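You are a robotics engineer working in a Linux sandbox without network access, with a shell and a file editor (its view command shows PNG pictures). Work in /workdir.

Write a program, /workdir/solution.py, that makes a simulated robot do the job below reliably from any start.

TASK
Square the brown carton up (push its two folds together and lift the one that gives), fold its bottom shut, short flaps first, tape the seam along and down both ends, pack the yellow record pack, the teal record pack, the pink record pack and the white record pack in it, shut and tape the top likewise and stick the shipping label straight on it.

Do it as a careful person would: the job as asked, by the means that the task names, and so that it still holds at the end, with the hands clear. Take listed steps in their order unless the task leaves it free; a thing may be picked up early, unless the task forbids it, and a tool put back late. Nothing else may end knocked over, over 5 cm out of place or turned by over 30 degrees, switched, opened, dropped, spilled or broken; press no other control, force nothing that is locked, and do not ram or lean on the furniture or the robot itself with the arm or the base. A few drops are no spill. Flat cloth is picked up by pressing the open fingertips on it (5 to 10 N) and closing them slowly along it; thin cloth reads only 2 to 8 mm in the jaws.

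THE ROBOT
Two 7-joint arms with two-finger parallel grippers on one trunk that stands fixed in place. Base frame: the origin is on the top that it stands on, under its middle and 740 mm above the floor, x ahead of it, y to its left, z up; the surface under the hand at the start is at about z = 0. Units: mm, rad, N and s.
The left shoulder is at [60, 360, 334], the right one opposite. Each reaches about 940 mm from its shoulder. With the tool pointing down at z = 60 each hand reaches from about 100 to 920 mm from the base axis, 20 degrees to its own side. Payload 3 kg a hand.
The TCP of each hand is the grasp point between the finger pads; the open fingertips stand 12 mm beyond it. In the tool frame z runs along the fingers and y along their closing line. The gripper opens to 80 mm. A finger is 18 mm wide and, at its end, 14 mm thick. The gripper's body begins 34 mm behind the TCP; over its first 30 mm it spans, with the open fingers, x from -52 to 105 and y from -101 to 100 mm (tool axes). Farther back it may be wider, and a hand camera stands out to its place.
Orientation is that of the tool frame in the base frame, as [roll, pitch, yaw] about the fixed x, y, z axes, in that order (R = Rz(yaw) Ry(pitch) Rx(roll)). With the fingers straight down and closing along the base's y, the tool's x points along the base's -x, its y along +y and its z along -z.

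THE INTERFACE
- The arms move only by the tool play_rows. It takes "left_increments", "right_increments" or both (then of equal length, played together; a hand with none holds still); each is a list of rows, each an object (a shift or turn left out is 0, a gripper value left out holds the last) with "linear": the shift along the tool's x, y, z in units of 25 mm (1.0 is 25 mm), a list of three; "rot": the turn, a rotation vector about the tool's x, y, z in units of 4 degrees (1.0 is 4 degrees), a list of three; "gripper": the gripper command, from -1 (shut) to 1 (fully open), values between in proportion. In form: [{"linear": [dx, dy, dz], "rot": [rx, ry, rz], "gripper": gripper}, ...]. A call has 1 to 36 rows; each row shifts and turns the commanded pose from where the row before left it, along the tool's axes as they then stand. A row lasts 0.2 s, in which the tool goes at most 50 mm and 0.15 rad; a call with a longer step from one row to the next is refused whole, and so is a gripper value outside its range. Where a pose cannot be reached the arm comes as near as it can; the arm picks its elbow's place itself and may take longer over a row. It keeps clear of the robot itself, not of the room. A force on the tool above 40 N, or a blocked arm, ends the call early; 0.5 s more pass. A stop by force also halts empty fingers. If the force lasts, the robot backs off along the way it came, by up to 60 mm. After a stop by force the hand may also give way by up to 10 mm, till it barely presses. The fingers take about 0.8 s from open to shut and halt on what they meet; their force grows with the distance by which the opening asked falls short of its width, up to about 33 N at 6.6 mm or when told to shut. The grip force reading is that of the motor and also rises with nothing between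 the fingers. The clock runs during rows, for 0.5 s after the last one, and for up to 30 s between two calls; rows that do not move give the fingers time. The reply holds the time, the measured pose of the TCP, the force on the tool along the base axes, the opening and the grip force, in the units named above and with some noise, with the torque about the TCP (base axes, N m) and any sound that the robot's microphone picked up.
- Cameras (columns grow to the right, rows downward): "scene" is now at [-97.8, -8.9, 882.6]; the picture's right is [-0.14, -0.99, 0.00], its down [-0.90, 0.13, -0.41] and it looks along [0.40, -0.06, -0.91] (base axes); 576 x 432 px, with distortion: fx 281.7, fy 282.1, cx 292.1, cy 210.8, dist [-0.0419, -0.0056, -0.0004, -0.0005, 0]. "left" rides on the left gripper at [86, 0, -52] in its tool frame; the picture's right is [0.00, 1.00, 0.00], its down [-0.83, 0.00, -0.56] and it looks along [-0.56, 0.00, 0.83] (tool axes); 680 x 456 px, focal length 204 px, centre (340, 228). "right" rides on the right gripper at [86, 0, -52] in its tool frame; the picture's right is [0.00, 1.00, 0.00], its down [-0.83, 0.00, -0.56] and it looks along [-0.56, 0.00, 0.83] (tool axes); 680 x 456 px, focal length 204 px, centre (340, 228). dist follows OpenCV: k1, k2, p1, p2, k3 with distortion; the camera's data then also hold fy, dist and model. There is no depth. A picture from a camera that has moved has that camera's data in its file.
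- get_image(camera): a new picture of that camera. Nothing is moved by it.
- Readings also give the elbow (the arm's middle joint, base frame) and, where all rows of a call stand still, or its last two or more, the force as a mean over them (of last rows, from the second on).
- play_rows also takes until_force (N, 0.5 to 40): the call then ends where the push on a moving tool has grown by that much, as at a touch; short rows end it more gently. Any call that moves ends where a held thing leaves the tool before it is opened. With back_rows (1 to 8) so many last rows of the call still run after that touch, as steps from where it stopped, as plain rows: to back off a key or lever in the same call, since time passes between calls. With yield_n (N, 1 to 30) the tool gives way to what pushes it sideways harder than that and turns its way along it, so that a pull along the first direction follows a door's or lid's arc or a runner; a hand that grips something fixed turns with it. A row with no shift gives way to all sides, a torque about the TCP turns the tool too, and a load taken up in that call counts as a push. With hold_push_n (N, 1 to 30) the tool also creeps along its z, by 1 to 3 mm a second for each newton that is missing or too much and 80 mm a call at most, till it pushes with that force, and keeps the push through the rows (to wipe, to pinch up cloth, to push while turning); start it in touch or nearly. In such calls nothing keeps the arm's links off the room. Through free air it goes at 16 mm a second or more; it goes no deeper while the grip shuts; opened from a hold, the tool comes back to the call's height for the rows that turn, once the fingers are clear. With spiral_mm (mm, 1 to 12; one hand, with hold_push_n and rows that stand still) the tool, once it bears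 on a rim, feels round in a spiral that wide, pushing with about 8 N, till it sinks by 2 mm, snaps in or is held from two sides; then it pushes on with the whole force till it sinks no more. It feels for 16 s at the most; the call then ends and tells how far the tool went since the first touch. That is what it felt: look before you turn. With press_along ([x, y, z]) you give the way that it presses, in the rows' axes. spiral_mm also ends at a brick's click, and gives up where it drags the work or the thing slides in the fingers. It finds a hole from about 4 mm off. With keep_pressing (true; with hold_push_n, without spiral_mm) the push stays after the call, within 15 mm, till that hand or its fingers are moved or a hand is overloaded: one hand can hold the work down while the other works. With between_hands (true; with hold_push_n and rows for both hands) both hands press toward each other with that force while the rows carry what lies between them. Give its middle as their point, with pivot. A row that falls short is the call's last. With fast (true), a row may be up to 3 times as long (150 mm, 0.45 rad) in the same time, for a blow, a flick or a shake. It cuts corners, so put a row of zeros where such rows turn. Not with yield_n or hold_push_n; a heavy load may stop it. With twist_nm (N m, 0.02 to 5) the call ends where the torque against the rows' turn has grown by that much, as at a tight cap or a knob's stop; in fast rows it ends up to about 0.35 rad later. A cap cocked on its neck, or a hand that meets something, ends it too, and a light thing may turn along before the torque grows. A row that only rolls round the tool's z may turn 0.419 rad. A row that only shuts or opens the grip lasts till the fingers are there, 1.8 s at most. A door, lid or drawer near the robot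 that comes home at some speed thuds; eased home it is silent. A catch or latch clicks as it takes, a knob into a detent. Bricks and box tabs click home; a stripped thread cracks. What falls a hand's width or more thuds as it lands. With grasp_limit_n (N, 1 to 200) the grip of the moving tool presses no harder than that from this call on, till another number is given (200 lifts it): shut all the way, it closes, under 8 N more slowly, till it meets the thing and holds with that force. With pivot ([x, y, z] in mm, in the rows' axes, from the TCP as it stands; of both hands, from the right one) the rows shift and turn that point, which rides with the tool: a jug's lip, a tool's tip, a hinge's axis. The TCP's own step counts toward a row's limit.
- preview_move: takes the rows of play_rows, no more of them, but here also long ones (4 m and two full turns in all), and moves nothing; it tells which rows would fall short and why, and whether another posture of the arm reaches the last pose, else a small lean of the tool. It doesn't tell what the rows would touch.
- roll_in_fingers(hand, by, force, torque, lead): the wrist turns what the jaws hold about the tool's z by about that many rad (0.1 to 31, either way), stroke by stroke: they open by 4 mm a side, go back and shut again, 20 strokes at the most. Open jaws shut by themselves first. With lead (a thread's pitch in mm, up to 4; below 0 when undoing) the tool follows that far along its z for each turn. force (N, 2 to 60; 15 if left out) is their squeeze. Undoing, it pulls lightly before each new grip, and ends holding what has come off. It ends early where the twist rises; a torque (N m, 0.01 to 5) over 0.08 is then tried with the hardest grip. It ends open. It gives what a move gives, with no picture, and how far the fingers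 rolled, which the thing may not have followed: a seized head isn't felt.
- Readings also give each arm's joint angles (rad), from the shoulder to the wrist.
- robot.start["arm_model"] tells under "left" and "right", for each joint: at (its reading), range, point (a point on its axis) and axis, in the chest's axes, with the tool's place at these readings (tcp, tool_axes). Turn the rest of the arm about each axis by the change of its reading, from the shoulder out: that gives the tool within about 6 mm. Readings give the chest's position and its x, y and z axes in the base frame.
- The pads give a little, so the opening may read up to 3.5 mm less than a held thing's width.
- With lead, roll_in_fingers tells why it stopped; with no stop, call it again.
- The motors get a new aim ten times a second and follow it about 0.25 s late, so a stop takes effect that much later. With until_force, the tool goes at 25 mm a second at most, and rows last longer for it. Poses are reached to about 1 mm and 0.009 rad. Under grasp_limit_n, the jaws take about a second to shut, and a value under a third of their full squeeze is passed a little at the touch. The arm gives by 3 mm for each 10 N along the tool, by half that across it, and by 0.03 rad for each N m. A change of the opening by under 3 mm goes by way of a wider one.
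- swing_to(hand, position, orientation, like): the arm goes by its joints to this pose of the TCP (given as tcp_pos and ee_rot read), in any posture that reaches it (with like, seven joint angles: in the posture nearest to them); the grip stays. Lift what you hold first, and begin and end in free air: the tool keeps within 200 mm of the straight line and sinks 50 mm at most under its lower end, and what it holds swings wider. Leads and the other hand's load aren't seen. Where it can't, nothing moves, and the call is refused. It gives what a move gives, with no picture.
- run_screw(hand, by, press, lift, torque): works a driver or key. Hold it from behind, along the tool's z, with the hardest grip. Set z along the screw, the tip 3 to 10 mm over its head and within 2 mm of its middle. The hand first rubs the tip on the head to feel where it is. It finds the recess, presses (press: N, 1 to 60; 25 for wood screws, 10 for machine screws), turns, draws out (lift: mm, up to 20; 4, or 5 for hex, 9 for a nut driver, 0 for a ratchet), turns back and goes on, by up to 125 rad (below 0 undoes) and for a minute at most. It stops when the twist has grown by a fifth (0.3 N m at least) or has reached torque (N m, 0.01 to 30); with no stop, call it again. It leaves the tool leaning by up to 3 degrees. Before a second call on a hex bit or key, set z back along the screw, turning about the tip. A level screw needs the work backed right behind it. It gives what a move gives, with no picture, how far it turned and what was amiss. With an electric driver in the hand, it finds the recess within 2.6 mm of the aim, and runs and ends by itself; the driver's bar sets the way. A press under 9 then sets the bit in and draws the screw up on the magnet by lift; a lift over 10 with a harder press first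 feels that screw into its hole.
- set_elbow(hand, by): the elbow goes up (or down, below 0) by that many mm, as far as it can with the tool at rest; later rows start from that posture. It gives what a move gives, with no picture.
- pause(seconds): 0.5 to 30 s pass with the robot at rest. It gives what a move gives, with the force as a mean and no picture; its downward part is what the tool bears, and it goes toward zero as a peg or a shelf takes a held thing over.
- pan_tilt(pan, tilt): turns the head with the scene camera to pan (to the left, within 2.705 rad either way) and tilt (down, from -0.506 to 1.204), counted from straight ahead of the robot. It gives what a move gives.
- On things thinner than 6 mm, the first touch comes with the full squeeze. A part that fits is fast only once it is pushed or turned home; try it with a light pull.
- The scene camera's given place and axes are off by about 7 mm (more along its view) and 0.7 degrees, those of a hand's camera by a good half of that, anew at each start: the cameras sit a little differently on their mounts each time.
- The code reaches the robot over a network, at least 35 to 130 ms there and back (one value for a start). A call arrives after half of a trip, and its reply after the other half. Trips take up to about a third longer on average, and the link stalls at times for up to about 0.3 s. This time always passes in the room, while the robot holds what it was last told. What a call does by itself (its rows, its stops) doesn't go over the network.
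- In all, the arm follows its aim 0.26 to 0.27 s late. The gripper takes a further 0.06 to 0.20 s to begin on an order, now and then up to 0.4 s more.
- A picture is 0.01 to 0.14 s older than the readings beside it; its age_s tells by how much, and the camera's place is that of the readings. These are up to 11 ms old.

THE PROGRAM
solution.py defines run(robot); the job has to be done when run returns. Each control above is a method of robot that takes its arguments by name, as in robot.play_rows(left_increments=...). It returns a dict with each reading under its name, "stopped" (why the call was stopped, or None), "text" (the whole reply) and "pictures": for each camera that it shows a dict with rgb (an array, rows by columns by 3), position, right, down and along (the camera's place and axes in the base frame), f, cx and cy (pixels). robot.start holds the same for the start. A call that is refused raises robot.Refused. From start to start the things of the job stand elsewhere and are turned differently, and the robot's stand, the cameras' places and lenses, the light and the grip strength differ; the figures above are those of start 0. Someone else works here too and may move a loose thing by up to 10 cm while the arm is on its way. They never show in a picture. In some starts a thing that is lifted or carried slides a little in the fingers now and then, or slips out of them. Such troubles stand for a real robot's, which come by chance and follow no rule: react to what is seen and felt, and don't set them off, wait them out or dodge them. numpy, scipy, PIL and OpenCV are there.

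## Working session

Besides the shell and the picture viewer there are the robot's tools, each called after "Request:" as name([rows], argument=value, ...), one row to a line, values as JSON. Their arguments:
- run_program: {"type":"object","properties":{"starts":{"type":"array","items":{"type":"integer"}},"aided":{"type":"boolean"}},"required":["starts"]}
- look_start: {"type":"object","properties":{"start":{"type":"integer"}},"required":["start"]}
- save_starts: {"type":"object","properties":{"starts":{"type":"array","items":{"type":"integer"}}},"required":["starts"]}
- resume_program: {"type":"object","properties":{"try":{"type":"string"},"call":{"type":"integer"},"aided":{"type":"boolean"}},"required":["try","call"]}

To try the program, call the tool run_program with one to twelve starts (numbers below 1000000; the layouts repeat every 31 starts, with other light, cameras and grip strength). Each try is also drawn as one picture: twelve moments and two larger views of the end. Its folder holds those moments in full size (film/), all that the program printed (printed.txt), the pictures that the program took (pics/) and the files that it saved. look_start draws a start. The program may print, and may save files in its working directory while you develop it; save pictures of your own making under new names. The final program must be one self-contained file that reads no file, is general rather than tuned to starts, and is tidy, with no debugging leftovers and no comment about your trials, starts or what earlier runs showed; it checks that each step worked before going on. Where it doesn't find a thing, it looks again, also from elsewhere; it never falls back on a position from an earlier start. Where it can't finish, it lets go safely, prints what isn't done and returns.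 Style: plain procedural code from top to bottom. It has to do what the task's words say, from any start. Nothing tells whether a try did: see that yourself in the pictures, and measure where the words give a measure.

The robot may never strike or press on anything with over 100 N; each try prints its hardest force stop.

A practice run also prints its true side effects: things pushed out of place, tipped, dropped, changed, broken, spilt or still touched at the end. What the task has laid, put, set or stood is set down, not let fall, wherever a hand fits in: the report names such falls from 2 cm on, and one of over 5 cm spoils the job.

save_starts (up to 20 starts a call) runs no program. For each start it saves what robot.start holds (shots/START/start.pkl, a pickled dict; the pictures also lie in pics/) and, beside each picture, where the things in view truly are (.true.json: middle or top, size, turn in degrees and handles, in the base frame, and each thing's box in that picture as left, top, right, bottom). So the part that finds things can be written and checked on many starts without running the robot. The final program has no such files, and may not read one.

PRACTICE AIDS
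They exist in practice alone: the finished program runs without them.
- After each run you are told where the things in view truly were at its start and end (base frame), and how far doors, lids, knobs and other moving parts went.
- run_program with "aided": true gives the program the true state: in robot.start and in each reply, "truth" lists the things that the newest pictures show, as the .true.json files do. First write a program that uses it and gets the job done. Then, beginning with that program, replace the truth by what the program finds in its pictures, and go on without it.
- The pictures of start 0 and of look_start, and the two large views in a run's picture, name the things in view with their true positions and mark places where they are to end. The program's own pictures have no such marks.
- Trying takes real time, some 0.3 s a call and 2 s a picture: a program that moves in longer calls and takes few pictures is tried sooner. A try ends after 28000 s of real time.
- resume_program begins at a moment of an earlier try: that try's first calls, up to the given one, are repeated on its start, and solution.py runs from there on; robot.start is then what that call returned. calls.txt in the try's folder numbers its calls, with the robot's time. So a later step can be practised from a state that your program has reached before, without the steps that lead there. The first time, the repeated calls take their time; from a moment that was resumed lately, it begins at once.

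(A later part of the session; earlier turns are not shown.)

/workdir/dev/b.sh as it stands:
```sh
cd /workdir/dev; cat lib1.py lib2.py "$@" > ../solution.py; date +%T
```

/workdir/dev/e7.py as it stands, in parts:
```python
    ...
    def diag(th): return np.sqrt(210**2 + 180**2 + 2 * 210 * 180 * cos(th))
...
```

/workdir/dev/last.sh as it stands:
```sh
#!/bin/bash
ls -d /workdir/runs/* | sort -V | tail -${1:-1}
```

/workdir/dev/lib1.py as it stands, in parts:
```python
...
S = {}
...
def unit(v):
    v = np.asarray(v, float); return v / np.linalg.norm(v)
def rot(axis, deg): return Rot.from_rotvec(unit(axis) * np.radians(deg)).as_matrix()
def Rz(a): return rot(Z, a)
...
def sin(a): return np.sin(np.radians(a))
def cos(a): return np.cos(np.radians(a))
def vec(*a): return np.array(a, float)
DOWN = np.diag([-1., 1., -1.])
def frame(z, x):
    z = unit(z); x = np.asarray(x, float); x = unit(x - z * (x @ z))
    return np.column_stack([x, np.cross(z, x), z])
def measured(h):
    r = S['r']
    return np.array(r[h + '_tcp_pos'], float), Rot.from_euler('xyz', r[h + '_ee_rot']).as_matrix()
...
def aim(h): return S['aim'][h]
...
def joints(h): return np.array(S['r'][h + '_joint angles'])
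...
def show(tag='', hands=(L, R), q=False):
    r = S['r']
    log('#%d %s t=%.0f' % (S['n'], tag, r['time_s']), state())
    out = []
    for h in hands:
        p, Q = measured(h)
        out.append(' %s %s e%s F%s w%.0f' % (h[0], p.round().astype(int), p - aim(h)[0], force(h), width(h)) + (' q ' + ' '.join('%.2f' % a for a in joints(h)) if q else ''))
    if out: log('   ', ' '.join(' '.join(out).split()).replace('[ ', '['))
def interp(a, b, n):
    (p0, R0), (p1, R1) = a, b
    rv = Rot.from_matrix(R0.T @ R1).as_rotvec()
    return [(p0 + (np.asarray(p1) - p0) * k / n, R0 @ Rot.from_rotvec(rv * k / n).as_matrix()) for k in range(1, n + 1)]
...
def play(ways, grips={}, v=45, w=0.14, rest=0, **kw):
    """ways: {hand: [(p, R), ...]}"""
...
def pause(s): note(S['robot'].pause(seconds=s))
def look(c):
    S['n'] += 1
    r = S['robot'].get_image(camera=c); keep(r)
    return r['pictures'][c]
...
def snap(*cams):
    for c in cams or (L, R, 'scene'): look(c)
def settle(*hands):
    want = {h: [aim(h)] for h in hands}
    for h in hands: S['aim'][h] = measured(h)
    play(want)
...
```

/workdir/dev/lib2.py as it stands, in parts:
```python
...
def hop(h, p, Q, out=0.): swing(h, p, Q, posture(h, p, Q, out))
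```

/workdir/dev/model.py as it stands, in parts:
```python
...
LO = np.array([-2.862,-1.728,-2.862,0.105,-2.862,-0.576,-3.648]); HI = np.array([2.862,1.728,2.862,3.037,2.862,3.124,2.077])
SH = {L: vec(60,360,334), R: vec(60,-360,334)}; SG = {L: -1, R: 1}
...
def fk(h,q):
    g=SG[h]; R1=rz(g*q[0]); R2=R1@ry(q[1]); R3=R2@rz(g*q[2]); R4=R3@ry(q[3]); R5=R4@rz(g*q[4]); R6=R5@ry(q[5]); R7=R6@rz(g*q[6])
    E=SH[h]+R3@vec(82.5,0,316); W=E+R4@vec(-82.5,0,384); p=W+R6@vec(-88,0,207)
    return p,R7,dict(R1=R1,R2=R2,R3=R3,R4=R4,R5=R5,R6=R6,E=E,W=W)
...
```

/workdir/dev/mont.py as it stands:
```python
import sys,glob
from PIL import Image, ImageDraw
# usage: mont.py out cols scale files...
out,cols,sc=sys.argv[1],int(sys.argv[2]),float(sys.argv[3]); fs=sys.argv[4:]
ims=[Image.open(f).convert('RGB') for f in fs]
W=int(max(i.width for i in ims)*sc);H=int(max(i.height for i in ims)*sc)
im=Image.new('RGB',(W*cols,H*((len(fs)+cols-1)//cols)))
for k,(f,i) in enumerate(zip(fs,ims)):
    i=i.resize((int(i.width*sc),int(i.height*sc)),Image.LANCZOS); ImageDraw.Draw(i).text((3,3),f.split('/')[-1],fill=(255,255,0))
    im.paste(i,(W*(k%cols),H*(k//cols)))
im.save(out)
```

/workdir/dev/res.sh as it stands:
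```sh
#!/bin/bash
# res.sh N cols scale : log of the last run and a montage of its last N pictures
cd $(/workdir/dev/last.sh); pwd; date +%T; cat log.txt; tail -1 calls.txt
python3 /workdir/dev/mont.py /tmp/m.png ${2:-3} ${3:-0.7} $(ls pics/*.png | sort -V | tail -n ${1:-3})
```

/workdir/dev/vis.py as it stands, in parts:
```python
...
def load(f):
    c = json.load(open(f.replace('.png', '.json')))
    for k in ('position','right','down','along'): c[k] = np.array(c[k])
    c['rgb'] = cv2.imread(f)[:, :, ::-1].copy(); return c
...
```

```bash
cd /workdir/dev; ./res.sh 6 3 0.7
```

```text
/workdir/runs/017_start25
13:19:46
#0  t=123 carton [235  87   2] y-92 t0 bT=0 bw=178 fT=0 lB=0 lT=0 lw=2 rB=0 rT=0 rw=2
    l [318 200 14] e[0. 0. 0.] F[-0.1 0.8 0. ] w0 q 0.37 0.38 -0.14 2.87 -0.99 -0.23 -0.39 r [305 -212 20] e[0. 0. 0.] F[-0.6 -1. 0.8] w0 q -0.36 0.47 0.45 2.68 -2.23 -0.02 0.74
#1  t=124 carton [235  88   2] y-92 t0 bT=0 bw=178 fT=0 lB=0 lT=0 lw=2 rB=0 rT=0 rw=2
    l [318 200 14] e[-0.1 4.1 -0.1] F[0.5 12.9 1.9] w0 r [306 -210 20] e[0.9 -2.4 0.4] F[-0.7 -12.2 -0.7] w0
#2 (3, 2) t=128 carton [234  87  11] y-92 t3 bT=0 bw=178 fT=0 lB=0 lT=0 lw=2 rB=0 rT=0 rw=2
    l [317 199 26] e[-0.7 3.2 -1.8] F[0.3 13. -0.9] w0 r [305 -212 35] e[0.3 -3.6 0.7] F[-0.5 -13.2 -0.4] w0
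#3 (10, 2) t=131 carton [250  86  34] y-92 t10 bT=0 bw=178 fT=0 lB=0 lT=0 lw=2 rB=0 rT=0 rw=2
    l [332 199 59] e[-1.2 3.1 -1.5] F[-0.9 12.9 -0.7] w0 r [320 -213 67] e[0.2 -3.9 0. ] F[-0.3 -13.2 -0.5] w0
#4 (25, 2) t=135 carton [291  85  82] y-91 t25 bT=0 bw=178 fT=0 lB=0 lT=0 lw=2 rB=0 rT=0 rw=2
    l [365 200 126] e[-2.4 3.9 -2. ] F[-6. 12.9 -2.8] w0 r [354 -214 134] e[-0.2 -3.1 -0.3] F[-0.5 -13.3 -0.4] w0
#5 (45, 5) t=138 carton [312  84 138] y-91 t45 bT=0 bw=178 fT=0 lB=-0 lT=0 lw=2 rB=0 rT=0 rw=2
    l [369 202 202] e[-0.3 4.3 -0.8] F[0.5 13.5 -0.7] w0 q -1.18 0.40 1.31 2.44 -2.79 -0.57 1.35 r [357 -216 211] e[0.6 -3.3 1.3] F[-0.5 -13.3 -0.4] w0 q -1.41 0.37 1.48 2.51 -2.75 -0.57 1.33
  #7 {'left hand out of reach, approached as far as the arm can': 'row 4 (row 4: joint 5, 6 at its end (1 is at the shoulder); short by 8.0 mm and 0.035 rad)'}
#7 SHORT t=140 carton [313  82 154] y-91 t51 bT=0 bw=178 fT=0 lB=-0 lT=0 lw=2 rT=0 rw=2
    l [364 202 220] e[0. 0. 0.] F[0.3 16.7 -0.4] w0 q -1.34 0.52 1.46 2.46 -2.86 -0.58 1.41 r [349 -216 235] e[0. 0. 0.] F[-0.6 -16.5 0.1] w0 q -1.56 0.55 1.63 2.53 -2.86 -0.58 1.44
ABORT short
77 139.9 s get_image
```

```bash
cd /workdir/dev; cat > e8.py <<'E'
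def main(robot):
    tip = vec(-9, 0, 11.5)
    (pl, Ql), (pr, Qr) = aim(L), aim(R)
    a = pl + Ql @ tip; c = pr + Qr @ tip; u = unit((c - a) * [1, 1, 0])
    # commanded pose lies 3.8 mm inside the measured one
    def to(s, fw, **kw):
        A, C = rot(u, -fw) @ Ql, rot(u, -fw) @ Qr
        play({L: [(a + s * u - A @ tip, A)], R: [(c - s * u - C @ tip, C)]}, rest=4, w=.04, v=2); show(s, **kw)
    to(0, 20, q=True)
    for s in (2, 4, 5.5, 6.5):
        to(s, 20)
        if S['truth']['brown carton left wall']['now'] > 6: break
    else: return snap()
    for s in (10, 20, 35, 55, 70, 65, 60, 55, 45, 35): to(s, 20)
    snap()
E
./b.sh e8.py; sed -n 68,78p ../runs/017_start25/calls.txt
```

```text
13:20:15
68 124.4 s play_rows
69 127.6 s play_rows
70 131.4 s play_rows
71 134.7 s play_rows
72 138.0 s play_rows
73 138.1 s get_image
74 139.5 s play_rows
75 139.6 s get_image
76 139.8 s get_image
77 139.9 s get_image
```

Request:
resume_program(try="017_start25", call=72, aided=true)

```text
start 25: the program ran to its end; ended at 170 s after 16 calls; force stops 0; side effects: ds carton right is still touched; ds carton back is still touched; ds carton left is still touched; picture: runs/018_start25/film.png
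truly, at the start (base frame, mm): yellow record pack middle [139.0, 155.0, 92.0], turned -88.0 degrees; brown carton inside top [117.0, -90.0, 94.0], turned -90.0 degrees; teal record pack middle [219.0, 159.0, 92.0], turned -91.0 degrees; pink record pack middle [299.0, 155.0, 92.0], turned -90.0 degrees; white record pack middle [379.0, 159.0, 92.0], turned -92.0 degrees; shipping label middle [324.0, -470.0, 75.0], turned -90.0 degrees; leaflet middle [540.0, -180.0, 133.0], turned -90.0 degrees; brown carton back top flap middle [363.0, -270.0, 12.0], turned to 0.0 degrees (shut 90.0, open 0.0); brown carton front top flap middle [363.0, -90.0, 2.0], turned to 0.0 degrees (shut 90.0, open 0.0); brown carton left top flap middle [359.0, -75.0, 9.0], turned to 0.0 degrees (shut 90.0, open 0.0); label feeder middle [350.0, -470.0, 38.0], turned -90.0 degrees; brown carton back wall middle [214.0, -270.0, 12.0], turned to 178.0 degrees (shut 90.0, open 0.0)
truly, at the end (base frame, mm): brown carton middle [299.0, 57.0, 107.0], turned -81.0 degrees; yellow record pack middle [534.0, 210.0, 92.0], turned 172.0 degrees; teal record pack middle [503.0, 266.0, 92.0], turned 179.0 degrees; pink record pack middle [502.0, 323.0, 92.0], turned 0.0 degrees; white record pack middle [500.0, 384.0, 92.0], turned 0.0 degrees; shipping label middle [324.0, -470.0, 75.0], turned -90.0 degrees; brown carton left top flap middle [406.0, 79.0, 269.0], turned to -0.0 degrees (shut 90.0, open 0.0); brown carton right top flap middle [434.0, -97.0, 151.0], turned to 0.3 degrees (shut 90.0, open 0.0); brown carton left wall middle [266.0, 82.0, 230.0], turned to 81.2 degrees (shut 90.0, open 0.0); brown carton back top flap middle [405.0, -71.0, 276.0], turned to 0.0 degrees (shut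 90.0, open 0.0); brown carton right wall middle [295.0, -94.0, 113.0], turned to 81.2 degrees (shut 90.0, open 0.0); brown carton front top flap middle [443.0, 53.0, 147.0], turned to 1.3 degrees (shut 90.0, open 0.0); brown carton back wall middle [261.0, -68.0, 236.0], turned to 98.8 degrees (shut 90.0, open 0.0); leaflet middle [554.0, -184.0, 133.0], turned -90.0 degrees; brown carton left bottom flap middle [126.0, 85.0, 192.0], turned to -0.2 degrees (shut 90.0, open 0.0); brown carton right bottom flap middle [155.0, -90.0, 75.0], turned to 1.1 degrees (shut 90.0, open 0.0)
truly, parts that move: brown carton back top flap turns from 90 (shut) to 0 (open) degrees: 0 at the start, 0 to 0 on the way, 0 at the end; brown carton front top flap turns from 90 (shut) to 0 (open) degrees: 0 at the start, 0 to 5.5 on the way, 1.3 at the end; brown carton left top flap turns from 90 (shut) to 0 (open) degrees: 0 at the start, 0 to 0 on the way, -0 at the end; brown carton back wall turns from 90 (shut) to 0 (open) degrees: 178 at the start, 72.4 to 178 on the way, 98.8 at the end; brown carton left wall turns from 90 (shut) to 0 (open) degrees: 2 at the start, 2 to 107.6 on the way, 81.2 at the end; brown carton right wall turns from 90 (shut) to 0 (open) degrees: 2 at the start, 2 to 107.6 on the way, 81.2 at the end; brown carton right top flap turns from 90 (shut) to 0 (open) degrees: -0 at the start, -0 to 0.3 on the way, 0.3 at the end; brown carton left bottom flap turns from 90 (shut) to 0 (open) degrees: 0 at the start, -0.3 to 0 on the way, -0.2 at the end
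```

```bash
cd /workdir/dev; ./res.sh 3 3 0.7
```

```text
/workdir/runs/018_start25
13:21:53
#1 0 t=141 carton [307  84 132] y-91 t43 bT=0 bw=177 fT=0 lB=-0 lT=0 lw=3 rB=0 rT=0 rw=3
    l [366 202 194] e[-4.5 -0.1 -7.9] F[1.1 27.3 -1. ] w0 q -1.12 0.45 1.26 2.42 -2.85 -0.59 1.45 r [354 -216 203] e[-4.4 0. -7.9] F[-0.7 -27.1 0.2] w0 q -1.30 0.45 1.40 2.48 -2.86 -0.58 1.49
#2 2 t=143 carton [307  84 132] y-91 t42 bT=0 bw=177 fT=0 lB=-0 lT=0 lw=3 rB=0 rT=0 rw=3
    l [367 201 194] e[-4. 1.7 -8.2] F[0.9 33.5 -1.6] w0 r [354 -216 202] e[-4.3 -2.1 -8.3] F[-1.2 -33.5 0.2] w0
#3 4 t=144 carton [309  77 120] y-83 t33 bT=0 bw=140 fT=0 lB=-0 lT=0 lw=40 rB=0 rT=0 rw=40
    l [366 191 194] e[-5.2 -6.8 -7.9] F[0.6 12.2 -0.5] w0 r [353 -206 202] e[-5.4 6.1 -8.4] F[-0.1 -12.4 -0.2] w0
#4 10 t=146 carton [308  74 117] y-82 t33 bT=0 bw=130 fT=0 lB=-0 lT=0 lw=50 rB=0 rT=0 rw=50
    l [365 185 194] e[-5.3 -6.7 -8.1] F[0.3 7.2 -0.4] w0 r [354 -199 202] e[-4.7 6.9 -8.5] F[-0.2 -7.2 -0. ] w0
#5 20 t=149 carton [305  67 112] y-81 t34 bT=0 bw=117 fT=0 lB=-0 lT=0 lw=63 rB=0 rT=0 rw=63
    l [364 174 194] e[-5.9 -7.8 -7.9] F[0.6 5.8 -0.3] w0 r [354 -189 203] e[-5.1 7.1 -7.3] F[-0.2 -5.6 -0.2] w0
#6 35 t=152 carton [301  59 108] y-81 t37 bT=0 bw=101 fT=0 lB=-0 lT=0 lw=79 rB=0 rT=0 rw=79
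    l [364 159 194] e[-5.8 -7.3 -7.7] F[0.4 5.1 -0.2] w0 r [354 -174 203] e[-5.1 6.9 -7.7] F[-0.2 -5.1 0.2] w0
#7 55 t=155 carton [297  47 104] y-82 t43 bT=0 bw=83 fT=4 lB=-0 lT=0 lw=97 rB=1 rT=0 rw=97
    l [364 138 196] e[-4.9 -8.4 -6.4] F[-0.9 5.1 0.7] w0 r [356 -153 203] e[-4.1 8. -7.3] F[-0.8 -4.2 0.6] w0
#8 70 t=158 carton [294  39 102] y-82 t46 bT=0 bw=72 fT=6 lB=-0 lT=0 lw=108 rB=1 rT=0 rw=108
    l [364 125 197] e[-4.6 -6.8 -5. ] F[-2.4 7.8 3.4] w0 r [355 -139 205] e[-5.4 7.1 -5.9] F[-5.7 -7. 6.6] w0
#9 65 t=160 carton [294  40 102] y-83 t46 bT=0 bw=74 fT=5 lB=-0 lT=0 lw=106 rB=1 rT=0 rw=106
    l [364 128 196] e[-4.7 -8.7 -6.4] F[-0.1 2. -0.7] w0 r [355 -142 204] e[-5.3 9.4 -7. ] F[-1. -2.6 0.1] w0
#10 60 t=162 carton [294  42 103] y-83 t44 bT=0 bw=78 fT=3 lB=-0 lT=0 lw=102 rB=1 rT=0 rw=102
    l [365 132 196] e[-4.1 -9.9 -6.5] F[-0.3 2.4 -1. ] w0 r [356 -147 204] e[-4.4 9.1 -6.8] F[-1.1 -2.5 -0.6] w0
#11 55 t=165 carton [296  45 103] y-82 t43 bT=0 bw=81 fT=2 lB=-0 lT=0 lw=99 rB=1 rT=0 rw=99
    l [365 136 195] e[-4.6 -10.5 -6.9] F[-0.6 1.8 -0.8] w0 r [356 -151 203] e[-3.8 9.8 -7.8] F[-0.9 -2. -0.6] w0
#12 45 t=167 carton [298  52 105] y-81 t40 bT=0 bw=90 fT=1 lB=-0 lT=0 lw=90 rB=1 rT=0 rw=90
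    l [365 147 195] e[-4.7 -9.5 -6.8] F[-0.1 1.4 -0.5] w0 r [356 -162 202] e[-4.1 8.6 -8.5] F[0. -1.4 -0.7] w0
#13 35 t=169 carton [299  57 107] y-81 t37 bT=0 bw=99 fT=1 lB=-0 lT=0 lw=81 rB=1 rT=0 rw=81
    l [365 157 195] e[-5.3 -10. -7.2] F[0.1 1.4 -0.6] w0 r [355 -172 203] e[-4.4 8.9 -7.6] F[0.5 -1.6 -0.3] w0
88 169.8 s get_image
```

```bash
cd /workdir/dev
cat > e9.py <<'E'
def main(robot):
    t = S['truth']['brown carton']; u = Rz(t['yaw']) @ X; v = np.cross(Z, u); A = vec(*t['centre'][:2], 0) - 105 * u
    def QL(lean, fw): return rot(u, -fw) @ frame(-Z * cos(lean) + u * sin(lean), -u)
    def QR(lean, fw): return rot(u, -fw) @ frame(-Z * cos(lean) - u * sin(lean), u)
    off = 70 * v; tip = vec(-9, 0, 11.5)
    def pose(a, c, la, lc, fw=0): return {L: [(a - QL(la, fw) @ tip, QL(la, fw))], R: [(c - QR(lc, fw) @ tip, QR(lc, fw))]}
    play(pose(A - 12 * u + off + 100 * Z, A + 402 * u + off + 100 * Z, 8, 12), {L: 0, R: 0}, v=20, w=.05)
    w = pose(A - 12 * u + off - 30 * v + 60 * Z, A + 402 * u + off - 30 * v + 60 * Z, 0, 0, 20)
    hop(L, *w[L][0]); hop(R, *w[R][0]); show(q=True)
    play(pose(A - 12 * u + off + 20 * Z, A + 402 * u + off + 20 * Z, 4, 4, 6), v=10, w=.05); show(q=True)
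    settle(L, R)
    play(pose(A - 8 * u + off + 4.5 * Z, A + 398 * u + off + 6 * Z, 4, 4, 6), v=3, rest=3); show(q=True)
    play({L: [(aim(L)[0] + 20 * u, aim(L)[1])], R: [(aim(R)[0] - 20 * u, aim(R)[1])]}, until_force=5, v=1.5); show()
    play({L: [(aim(L)[0] + 3.5 * u, aim(L)[1])], R: [(aim(R)[0] - 3.5 * u, aim(R)[1])]}, rest=3); show()
    a0 = aim(L)[0] + aim(L)[1] @ tip; c0 = aim(R)[0] + aim(R)[1] @ tip
    def at(tau, s, lean, fw):
        near = np.interp(tau, [0, 5, 25, 45, 90], [0, 0, 45, 100, 240])
        d = (near + 265 * (cos(tau) - 1)) * v + 265 * sin(tau) * Z + np.interp(tau, [0, 5, 50, 90], [0, 60, 60, 0]) * u
        return pose(a0 + d + s * u, c0 + d - s * u, lean, lean, fw)
    last = vec(0, 0, 4, 6)
    for k in ((5, 0, 4, 15), (25, 0, 15, 25), (45, 0, 30, 30), (65, 0, 45, 35), (90, 0, 65, 35), (90, 3, 65, 35), (90, 5, 65, 35), (90, 6.5, 65, 35), (90, 7.5, 65, 35), (90, 20, 65, 35), (90, 57, 70, 35), (90, 90, 75, 35), (90, 120, 80, 35), (90, 150, 80, 35),
              (90, 140, 80, 35), (90, 120, 80, 35), (90, 90, 80, 35), (90, 70, 80, 35), (90, 55, 80, 35), (90, 40, 80, 35), (90, 25, 80, 35), (90, 10, 80, 35), (90, -10, 80, 35)):
        w = [at(*x) for x in np.linspace(last, k, 8)[1:]]; last = k
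        play({L: [a[L][0] for a in w], R: [a[R][0] for a in w]}, rest=5); show(k, q=k[1] in (0, 150))
        if k[:2] in ((90, 0), (90, 57), (90, 150)): look('scene')
        if k[0] > 40 and S['truth']['brown carton']['centre'][2] < 20: break
    pause(10); show()
    snap()
E
./b.sh e9.py
```

```text
13:22:19
```

Request:
resume_program(try="012_start25", call=63, aided=true)

```text
start 25: the program ran to its end; ended at 122 s after 4 calls; force stops 0; side effects: none; picture: runs/019_start25/film.png
truly, at the start (base frame, mm): yellow record pack middle [139.0, 155.0, 92.0], turned -88.0 degrees; brown carton inside top [117.0, -90.0, 94.0], turned -90.0 degrees; teal record pack middle [219.0, 159.0, 92.0], turned -91.0 degrees; pink record pack middle [299.0, 155.0, 92.0], turned -90.0 degrees; white record pack middle [379.0, 159.0, 92.0], turned -92.0 degrees; shipping label middle [324.0, -470.0, 75.0], turned -90.0 degrees; leaflet middle [540.0, -180.0, 133.0], turned -90.0 degrees; brown carton back top flap middle [363.0, -270.0, 12.0], turned to 0.0 degrees (shut 90.0, open 0.0); brown carton front top flap middle [363.0, -90.0, 2.0], turned to 0.0 degrees (shut 90.0, open 0.0); brown carton left top flap middle [359.0, -75.0, 9.0], turned to 0.0 degrees (shut 90.0, open 0.0); label feeder middle [350.0, -470.0, 38.0], turned -90.0 degrees; brown carton back wall middle [214.0, -270.0, 12.0], turned to 178.0 degrees (shut 90.0, open 0.0)
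truly, at the end (base frame, mm): brown carton middle [235.0, 87.0, 2.0], turned -92.0 degrees; yellow record pack middle [503.0, 198.0, 92.0], turned 180.0 degrees; brown carton inside top [138.0, 91.0, 94.0], turned -92.0 degrees; teal record pack middle [500.0, 264.0, 92.0], turned 180.0 degrees; pink record pack middle [502.0, 323.0, 92.0], turned 0.0 degrees; white record pack middle [500.0, 384.0, 92.0], turned 0.0 degrees; shipping label middle [324.0, -470.0, 75.0], turned -90.0 degrees; brown carton right wall middle [228.0, -108.0, 5.0], turned to 2.0 degrees (shut 90.0, open 0.0); brown carton right top flap middle [373.0, -113.0, 5.0], turned to -0.0 degrees (shut 90.0, open 0.0); brown carton left wall middle [236.0, 102.0, 9.0], turned to 2.0 degrees (shut 90.0, open 0.0); brown carton left top flap middle [380.0, 97.0, 9.0], turned to -0.0 degrees (shut 90.0, open 0.0); brown carton back wall middle [228.0, -93.0, 12.0], turned to 178.0 degrees (shut 90.0, open 0.0); brown carton back top flap middle [377.0, -98.0, 12.0], turned to 0.0 degrees (shut 90.0, open 0.0); brown carton front top flap middle [384.0, 82.0, 2.0], turned to 0.1 degrees (shut 90.0, open 0.0); leaflet middle [540.0, -180.0, 133.0], turned -90.0 degrees; brown carton right bottom flap middle [83.0, -102.0, 5.0], turned to -0.0 degrees (shut 90.0, open 0.0)
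truly, parts that move: brown carton back top flap turns from 90 (shut) to 0 (open) degrees: 0 at the start, 0 to 0 on the way, 0 at the end; brown carton front top flap turns from 90 (shut) to 0 (open) degrees: 0 at the start, 0 to 0.1 on the way, 0.1 at the end; brown carton left top flap turns from 90 (shut) to 0 (open) degrees: 0 at the start, 0 to 0 on the way, -0 at the end; brown carton back wall turns from 90 (shut) to 0 (open) degrees: 178 at the start, 178 to 178 on the way, 178 at the end; brown carton left wall turns from 90 (shut) to 0 (open) degrees: 2 at the start, 2 to 2 on the way, 2 at the end; brown carton right wall turns from 90 (shut) to 0 (open) degrees: 2 at the start, 2 to 2 on the way, 2 at the end; brown carton right top flap turns from 90 (shut) to 0 (open) degrees: -0 at the start, -0 to -0 on the way, -0 at the end; brown carton left bottom flap turns from 90 (shut) to 0 (open) degrees: 0 at the start, 0 to 0 on the way, 0 at the end
```

```bash
cd /workdir/dev; ./res.sh 6 3 0.7
```

```text
/workdir/runs/019_start25
13:22:55
  #1 {'right hand out of reach, approached as far as the arm can': 'row 10 (row 10: joint 4 at its end (1 is at the shoulder); short by 5.0 mm and 0.017 rad)'}
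#1 SHORT t=121 carton [235  87   2] y-92 t0 bT=0 bw=178 fT=0 lB=0 lT=0 lw=2 rB=0 rT=0 rw=2
    l [310 212 111] e[0. 0. 0.] F[0. -0.3 0.4] w0 q 2.85 0.35 -2.09 3.01 1.11 0.46 -1.92 r [294 -221 105] e[0. 0. 0.] F[-0.5 0.1 -0.7] w0 q 2.60 0.87 -1.69 3.03 1.57 0.96 -2.07
ABORT short
67 121.5 s get_image
```

```bash
cd /workdir/dev; cat > e10.py <<'E'
def main(robot):
    M = np.diag([1., -1, 1])
    def mir(p, Q): return M @ p, M @ Q @ M
    def QL(lean, fw): return rot(-Y, -fw) @ frame(-Z * cos(lean) - Y * sin(lean), Y)
    a = [(vec(450, 250, 400), DOWN), (vec(450, 250, 400), QL(0, 0)), (vec(350, 200, 300), QL(0, 20)), (vec(350, 200, 300), QL(45, 30)), (vec(300, 200, 300), QL(80, 30)), (vec(300, 120, 300), QL(80, 0)), (vec(330, 200, 300), QL(30, 0)), (vec(310, 212, 250), QL(8, 0)), (vec(450, 250, 400), DOWN)]
    b = [(vec(450, 250, 400), DOWN), (vec(380, 210, 150), DOWN), (vec(350, 210, 50), QL(0, 0)), (vec(320, 210, 50), QL(0, 20)), (vec(320, 210, 50), QL(0, 0)), (vec(320, 210, 50), QL(12, 0)), (vec(290, 210, 50), QL(12, 0)), (vec(350, 150, 250), QL(12, 20)), (vec(450, 250, 400), DOWN)]
    b = [mir(*x) for x in b]
    data = [{h: (aim(h), joints(h), measured(h)) for h in (L, R)}]
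    try:
        for x, y in zip(a, b):
            pa, pb = interp(aim(L), x, 4), interp(aim(R), y, 4)
            for s, t in zip(pa, pb):
                play({L: [s], R: [t]})
                data.append({h: (aim(h), joints(h), measured(h)) for h in (L, R)})
    finally: pickle.dump(data, open('data.pkl', 'wb'))
E
./b.sh e10.py
```

```text
13:23:10
```

Request:
run_program(starts=[25], aided=true)

```text
start 25: the program ran to its end; ended at 25 s after 25 calls; force stops 0; side effects: none; picture: runs/020_start25/film.png
truly, at the start (base frame, mm): yellow record pack middle [139.0, 155.0, 92.0], turned -88.0 degrees; brown carton inside top [117.0, -90.0, 94.0], turned -90.0 degrees; teal record pack middle [219.0, 159.0, 92.0], turned -91.0 degrees; pink record pack middle [299.0, 155.0, 92.0], turned -90.0 degrees; white record pack middle [379.0, 159.0, 92.0], turned -92.0 degrees; shipping label middle [324.0, -470.0, 75.0], turned -90.0 degrees; leaflet middle [540.0, -180.0, 133.0], turned -90.0 degrees; brown carton back top flap middle [363.0, -270.0, 12.0], turned to 0.0 degrees (shut 90.0, open 0.0); brown carton front top flap middle [363.0, -90.0, 2.0], turned to 0.0 degrees (shut 90.0, open 0.0); brown carton left top flap middle [359.0, -75.0, 9.0], turned to 0.0 degrees (shut 90.0, open 0.0); label feeder middle [350.0, -470.0, 38.0], turned -90.0 degrees; brown carton back wall middle [214.0, -270.0, 12.0], turned to 178.0 degrees (shut 90.0, open 0.0)
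truly, at the end (base frame, mm): yellow record pack middle [139.0, 155.0, 92.0], turned -88.0 degrees; brown carton inside top [117.0, -90.0, 94.0], turned -90.0 degrees; teal record pack middle [219.0, 159.0, 92.0], turned -91.0 degrees; pink record pack middle [299.0, 155.0, 92.0], turned -90.0 degrees; white record pack middle [379.0, 159.0, 92.0], turned -92.0 degrees; shipping label middle [324.0, -470.0, 75.0], turned -90.0 degrees; brown carton back top flap middle [363.0, -270.0, 12.0], turned to 0.0 degrees (shut 90.0, open 0.0); brown carton back wall middle [214.0, -270.0, 12.0], turned to 178.0 degrees (shut 90.0, open 0.0); brown carton front top flap middle [363.0, -90.0, 2.0], turned to 0.0 degrees (shut 90.0, open 0.0); brown carton left top flap middle [359.0, -75.0, 9.0], turned to 0.0 degrees (shut 90.0, open 0.0); brown carton left wall middle [214.0, -75.0, 9.0], turned to 2.0 degrees (shut 90.0, open 0.0); leaflet middle [540.0, -180.0, 133.0], turned -90.0 degrees; label feeder middle [350.0, -470.0, 38.0], turned -90.0 degrees; brown carton back bottom flap middle [65.0, -270.0, 12.0], turned to 0.0 degrees (shut 90.0, open 0.0); brown carton front bottom flap middle [65.0, -90.0, 2.0], turned to 0.0 degrees (shut 90.0, open 0.0); brown carton left bottom flap middle [69.0, -75.0, 9.0], turned to 0.0 degrees (shut 90.0, open 0.0)
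truly, parts that move: brown carton back top flap turns from 90 (shut) to 0 (open) degrees: 0 at the start, 0 to 0 on the way, 0 at the end; brown carton front top flap turns from 90 (shut) to 0 (open) degrees: 0 at the start, 0 to 0 on the way, 0 at the end; brown carton left top flap turns from 90 (shut) to 0 (open) degrees: 0 at the start, 0 to 0 on the way, 0 at the end; brown carton back wall turns from 90 (shut) to 0 (open) degrees: 178 at the start, 178 to 178 on the way, 178 at the end; brown carton left wall turns from 90 (shut) to 0 (open) degrees: 2 at the start, 2 to 2 on the way, 2 at the end; brown carton back bottom flap turns from 90 (shut) to 0 (open) degrees: 0 at the start, 0 to 0 on the way, 0 at the end; brown carton left bottom flap turns from 90 (shut) to 0 (open) degrees: 0 at the start, 0 to 0 on the way, 0 at the end; brown carton front bottom flap turns from 90 (shut) to 0 (open) degrees: 0 at the start, 0 to 0 on the way, 0 at the end
```

```bash
cd /workdir/dev; cat $(./last.sh)/log.txt; cat > emu.py <<'E'
from model import *
def jac(h,q):
    p,Q,f=fk(h,q); g=SG[h]
    ax=[g*Z,f['R1'][:,1],g*f['R2'][:,2],f['R3'][:,1],g*f['R4'][:,2],f['R5'][:,1],g*f['R6'][:,2]]
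    pt=[SH[h]]*3+[f['E'],f['W'],f['W'],p]
    return p,Q,np.array([np.r_[np.cross(a,p-o)/1000,a] for a,o in zip(ax,pt)]).T
def solve(h,q,p,Q,w=np.ones(7)):
    q=q.copy()
    for i in range(30):
        p0,Q0,J=jac(h,q); e=np.r_[(p-p0)/1000,Rot.from_matrix(Q@Q0.T).as_rotvec()]
        if np.abs(e).max()<1e-4: break
        Jw=J*w
        q=np.clip(q+w*(Jw.T@np.linalg.solve(Jw@Jw.T+1e-5*np.eye(6),e)),LO,HI)
    return q
E
python3 - <<'E'
import sys,glob; sys.path.insert(0,'/workdir/dev')
from emu import *
np.set_printoptions(precision=2)
D=pickle.load(open(sorted(glob.glob('/workdir/runs/*/data.pkl'))[-1],'rb'))
for h in (L,R):
  for a,b in zip(D,D[1:]):
    q=a[h][1].copy()
    for p,Q in interp(a[h][0],b[h][0],8): q=solve(h,q,p,Q)
    print(h[0],b[h][0][0].round(),b[h][1],'diff',b[h][1]-q, round(np.linalg.norm(fk(h,b[h][1])[2]['W']-SH[h])))
E
```

```text
  #22 {'left hand out of reach, approached as far as the arm can': 'row 1 (row 1: joint 4 at its end (1 is at the shoulder); short by 21.0 mm and 0.14 rad)'}
#22 SHORT t=24 bB=0 bT=0 bw=178 fB=0 fT=0 lB=0 lT=0 lw=2
    l [300 179 299] e[0. 0. 0.] F[0.8 0.1 -0.5] w80 q -0.91 -0.84 0.81 3.03 1.57 2.11 -2.11 r [320 -210 51] e[0. 0. 0.] F[0.2 -0.4 -0.4] w80 q -0.19 0.16 0.57 3.02 -0.21 -0.04 -0.99
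ABORT short
l [498. 207. 390.] [ 0.2  -0.29  0.13  2.24  0.04  1.19  0.3 ] diff [-0.    0.    0.    0.01  0.   -0.01 -0.  ] 457
l [482. 221. 393.] [ 0.19 -0.36  0.11  2.29  0.04  1.2   0.28] diff [ 0.    0.    0.    0.    0.   -0.01  0.  ] 443
l [466. 236. 397.] [ 0.19 -0.42  0.1   2.34  0.04  1.22  0.26] diff [-0.   -0.    0.    0.01  0.   -0.01  0.  ] 428
l [450. 250. 400.] [ 0.18 -0.49  0.08  2.38  0.04  1.24  0.24] diff [ 0.   -0.    0.    0.01  0.   -0.    0.  ] 417
l [450. 250. 400.] [ 0.26 -0.48  0.02  2.38  0.01  1.24 -0.13] diff [ 0. -0.  0.  0.  0. -0. -0.] 418
l [450. 250. 400.] [ 0.33 -0.48 -0.04  2.38 -0.02  1.24 -0.5 ] diff [ 0. -0.  0.  0.  0. -0. -0.] 418
l [450. 250. 400.] [ 0.39 -0.48 -0.1   2.38 -0.05  1.25 -0.86] diff [-0. -0.  0.  0.  0.  0. -0.] 418
l [450. 250. 400.] [ 0.46 -0.49 -0.16  2.38 -0.08  1.25 -1.23] diff [-0. -0.  0.  0.  0. -0. -0.] 418
l [425. 238. 375.] [ 0.48 -0.48 -0.15  2.43 -0.04  1.28 -1.2 ] diff [ 0.  0.  0.  0. -0. -0.  0.] 404
l [400. 225. 350.] [ 0.5  -0.48 -0.14  2.48  0.    1.3  -1.19] diff [-0.   -0.    0.    0.01  0.   -0.01 -0.  ] 389
l [375. 212. 325.] [ 0.52 -0.46 -0.12  2.52  0.05  1.32 -1.17] diff [ 0. -0.  0.  0.  0. -0.  0.] 376
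l [350. 200. 300.] [ 0.55 -0.44 -0.11  2.56  0.1   1.33 -1.16] diff [-0.  0.  0.  0. -0.  0.  0.] 363
l [350. 200. 300.] [ 0.55 -0.46 -0.2   2.6   0.25  1.3  -1.25] diff [ 0.  0.  0.  0.  0.  0. -0.] 352
l [350. 200. 300.] [ 0.54 -0.49 -0.28  2.64  0.39  1.27 -1.33] diff [ 0. -0.  0.  0.  0. -0.  0.] 339
l [350. 200. 300.] [ 0.55 -0.5  -0.37  2.68  0.53  1.26 -1.42] diff [-0. -0.  0.  0. -0. -0.  0.] 327
l [350. 200. 300.] [ 0.55 -0.5  -0.46  2.72  0.69  1.27 -1.52] diff [ 0. -0. -0.  0.  0. -0. -0.] 315
l [338. 200. 300.] [ 0.54 -0.56 -0.51  2.81  0.79  1.25 -1.58] diff [-0. -0.  0.  0.  0.  0.  0.] 288
l [325. 200. 300.] [ 0.53 -0.62 -0.56  2.89  0.89  1.24 -1.66] diff [ 0.  0. -0.  0.  0. -0. -0.] 260
l [312. 200. 300.] [ 0.52 -0.69 -0.63  2.98  0.96  1.22 -1.72] diff [ 0.01 -0.01 -0.01  0.   -0.01 -0.01  0.01] 232
l [300. 200. 300.] [-0.03 -0.58 -0.15  3.03  1.23  1.54 -1.93] diff [-0.51  0.15  0.53 -0.    0.17  0.3  -0.12] 214
l [300. 180. 300.] [-0.91 -0.84  0.82  3.03  1.57  2.11 -2.11] diff [-0.91 -0.23  0.9  -0.01  0.24  0.61 -0.07] 215
r [ 463. -240.  360.] [ 0.14 -0.41  0.14  2.42  0.06  1.13  0.24] diff [ 0.  0.  0. -0.  0. -0.  0.] 406
r [ 458. -243.  373.] [ 0.14 -0.44  0.13  2.41  0.06  1.17  0.24] diff [ 0.  0.  0.  0.  0. -0.  0.] 410
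r [ 454. -246.  387.] [ 0.14 -0.46  0.13  2.39  0.06  1.21  0.23] diff [ 0. -0.  0. -0.  0.  0.  0.] 414
r [ 450. -250.  400.] [ 0.14 -0.49  0.12  2.38  0.06  1.24  0.23] diff [ 0. -0.  0.  0.  0. -0.  0.] 418
r [ 432. -240.  338.] [ 0.15 -0.49  0.15  2.54  0.08  1.09  0.25] diff [ 0.    0.    0.   -0.01  0.    0.    0.  ] 371
r [ 415. -230.  275.] [ 0.17 -0.46  0.18  2.68  0.1   0.91  0.27] diff [ 0. -0. -0. -0. -0.  0. -0.] 326
r [ 398. -220.  212.] [ 0.19 -0.37  0.22  2.79  0.12  0.71  0.3 ] diff [-0.   -0.    0.   -0.   -0.    0.01 -0.  ] 292
r [ 380. -210.  150.] [ 0.2  -0.22  0.26  2.87  0.12  0.48  0.35] diff [-0. -0. -0.  0. -0.  0. -0.] 266
r [ 372. -210.  125.] [ 0.25 -0.14  0.22  2.9   0.08  0.39 -0.01] diff [ 0.   -0.   -0.    0.    0.    0.01 -0.01] 258
r [ 365. -210.  100.] [ 0.28 -0.05  0.18  2.91  0.04  0.29 -0.35] diff [ 0.   -0.   -0.   -0.    0.    0.01 -0.  ] 254
r [ 358. -210.   75.] [ 0.28  0.04  0.17  2.92 -0.07  0.17 -0.67] diff [ 0.   -0.   -0.01  0.   -0.02 -0.    0.01] 251
r [ 350. -210.   50.] [ 0.27  0.15  0.13  2.92 -0.26  0.08 -0.91] diff [-0.01 -0.    0.    0.   -0.01  0.    0.  ] 252
r [ 342. -210.   50.] [ 0.1   0.14  0.34  2.9  -0.06  0.18 -1.07] diff [-0.01 -0.    0.    0.   -0.01 -0.01  0.  ] 257
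r [ 335. -210.   50.] [ 0.03  0.14  0.42  2.87  0.06  0.3  -1.18] diff [-0. -0.  0. -0.  0.  0. -0.] 267
r [ 328. -210.   50.] [ 0.    0.15  0.46  2.84  0.13  0.4  -1.24] diff [-0.   -0.    0.    0.    0.01 -0.01 -0.01] 276
r [ 320. -210.   50.] [-0.02  0.16  0.46  2.8   0.16  0.51 -1.28] diff [-0.    0.    0.   -0.    0.    0.   -0.01] 288
r [ 320. -210.   50.] [ 0.    0.13  0.47  2.86  0.15  0.4  -1.25] diff [-0.   -0.    0.    0.    0.01  0.   -0.01] 270
r [ 320. -210.   50.] [ 0.03  0.12  0.45  2.91  0.1   0.28 -1.18] diff [ 0.   -0.    0.   -0.    0.    0.01  0.  ] 254
r [ 320. -210.   50.] [ 0.1   0.12  0.38  2.96 -0.02  0.16 -1.07] diff [-0. -0.  0. -0. -0.  0.  0.] 239
r [ 320. -210.   50.] [ 0.3   0.12  0.13  2.99 -0.27  0.04 -0.86] diff [-0.05 -0.    0.05  0.    0.02  0.   -0.02] 228
r [ 320. -210.   50.] [ 0.08  0.13  0.35  3.   -0.19 -0.01 -0.95] diff [ 0.01 -0.    0.    0.    0.02  0.   -0.01] 223
```

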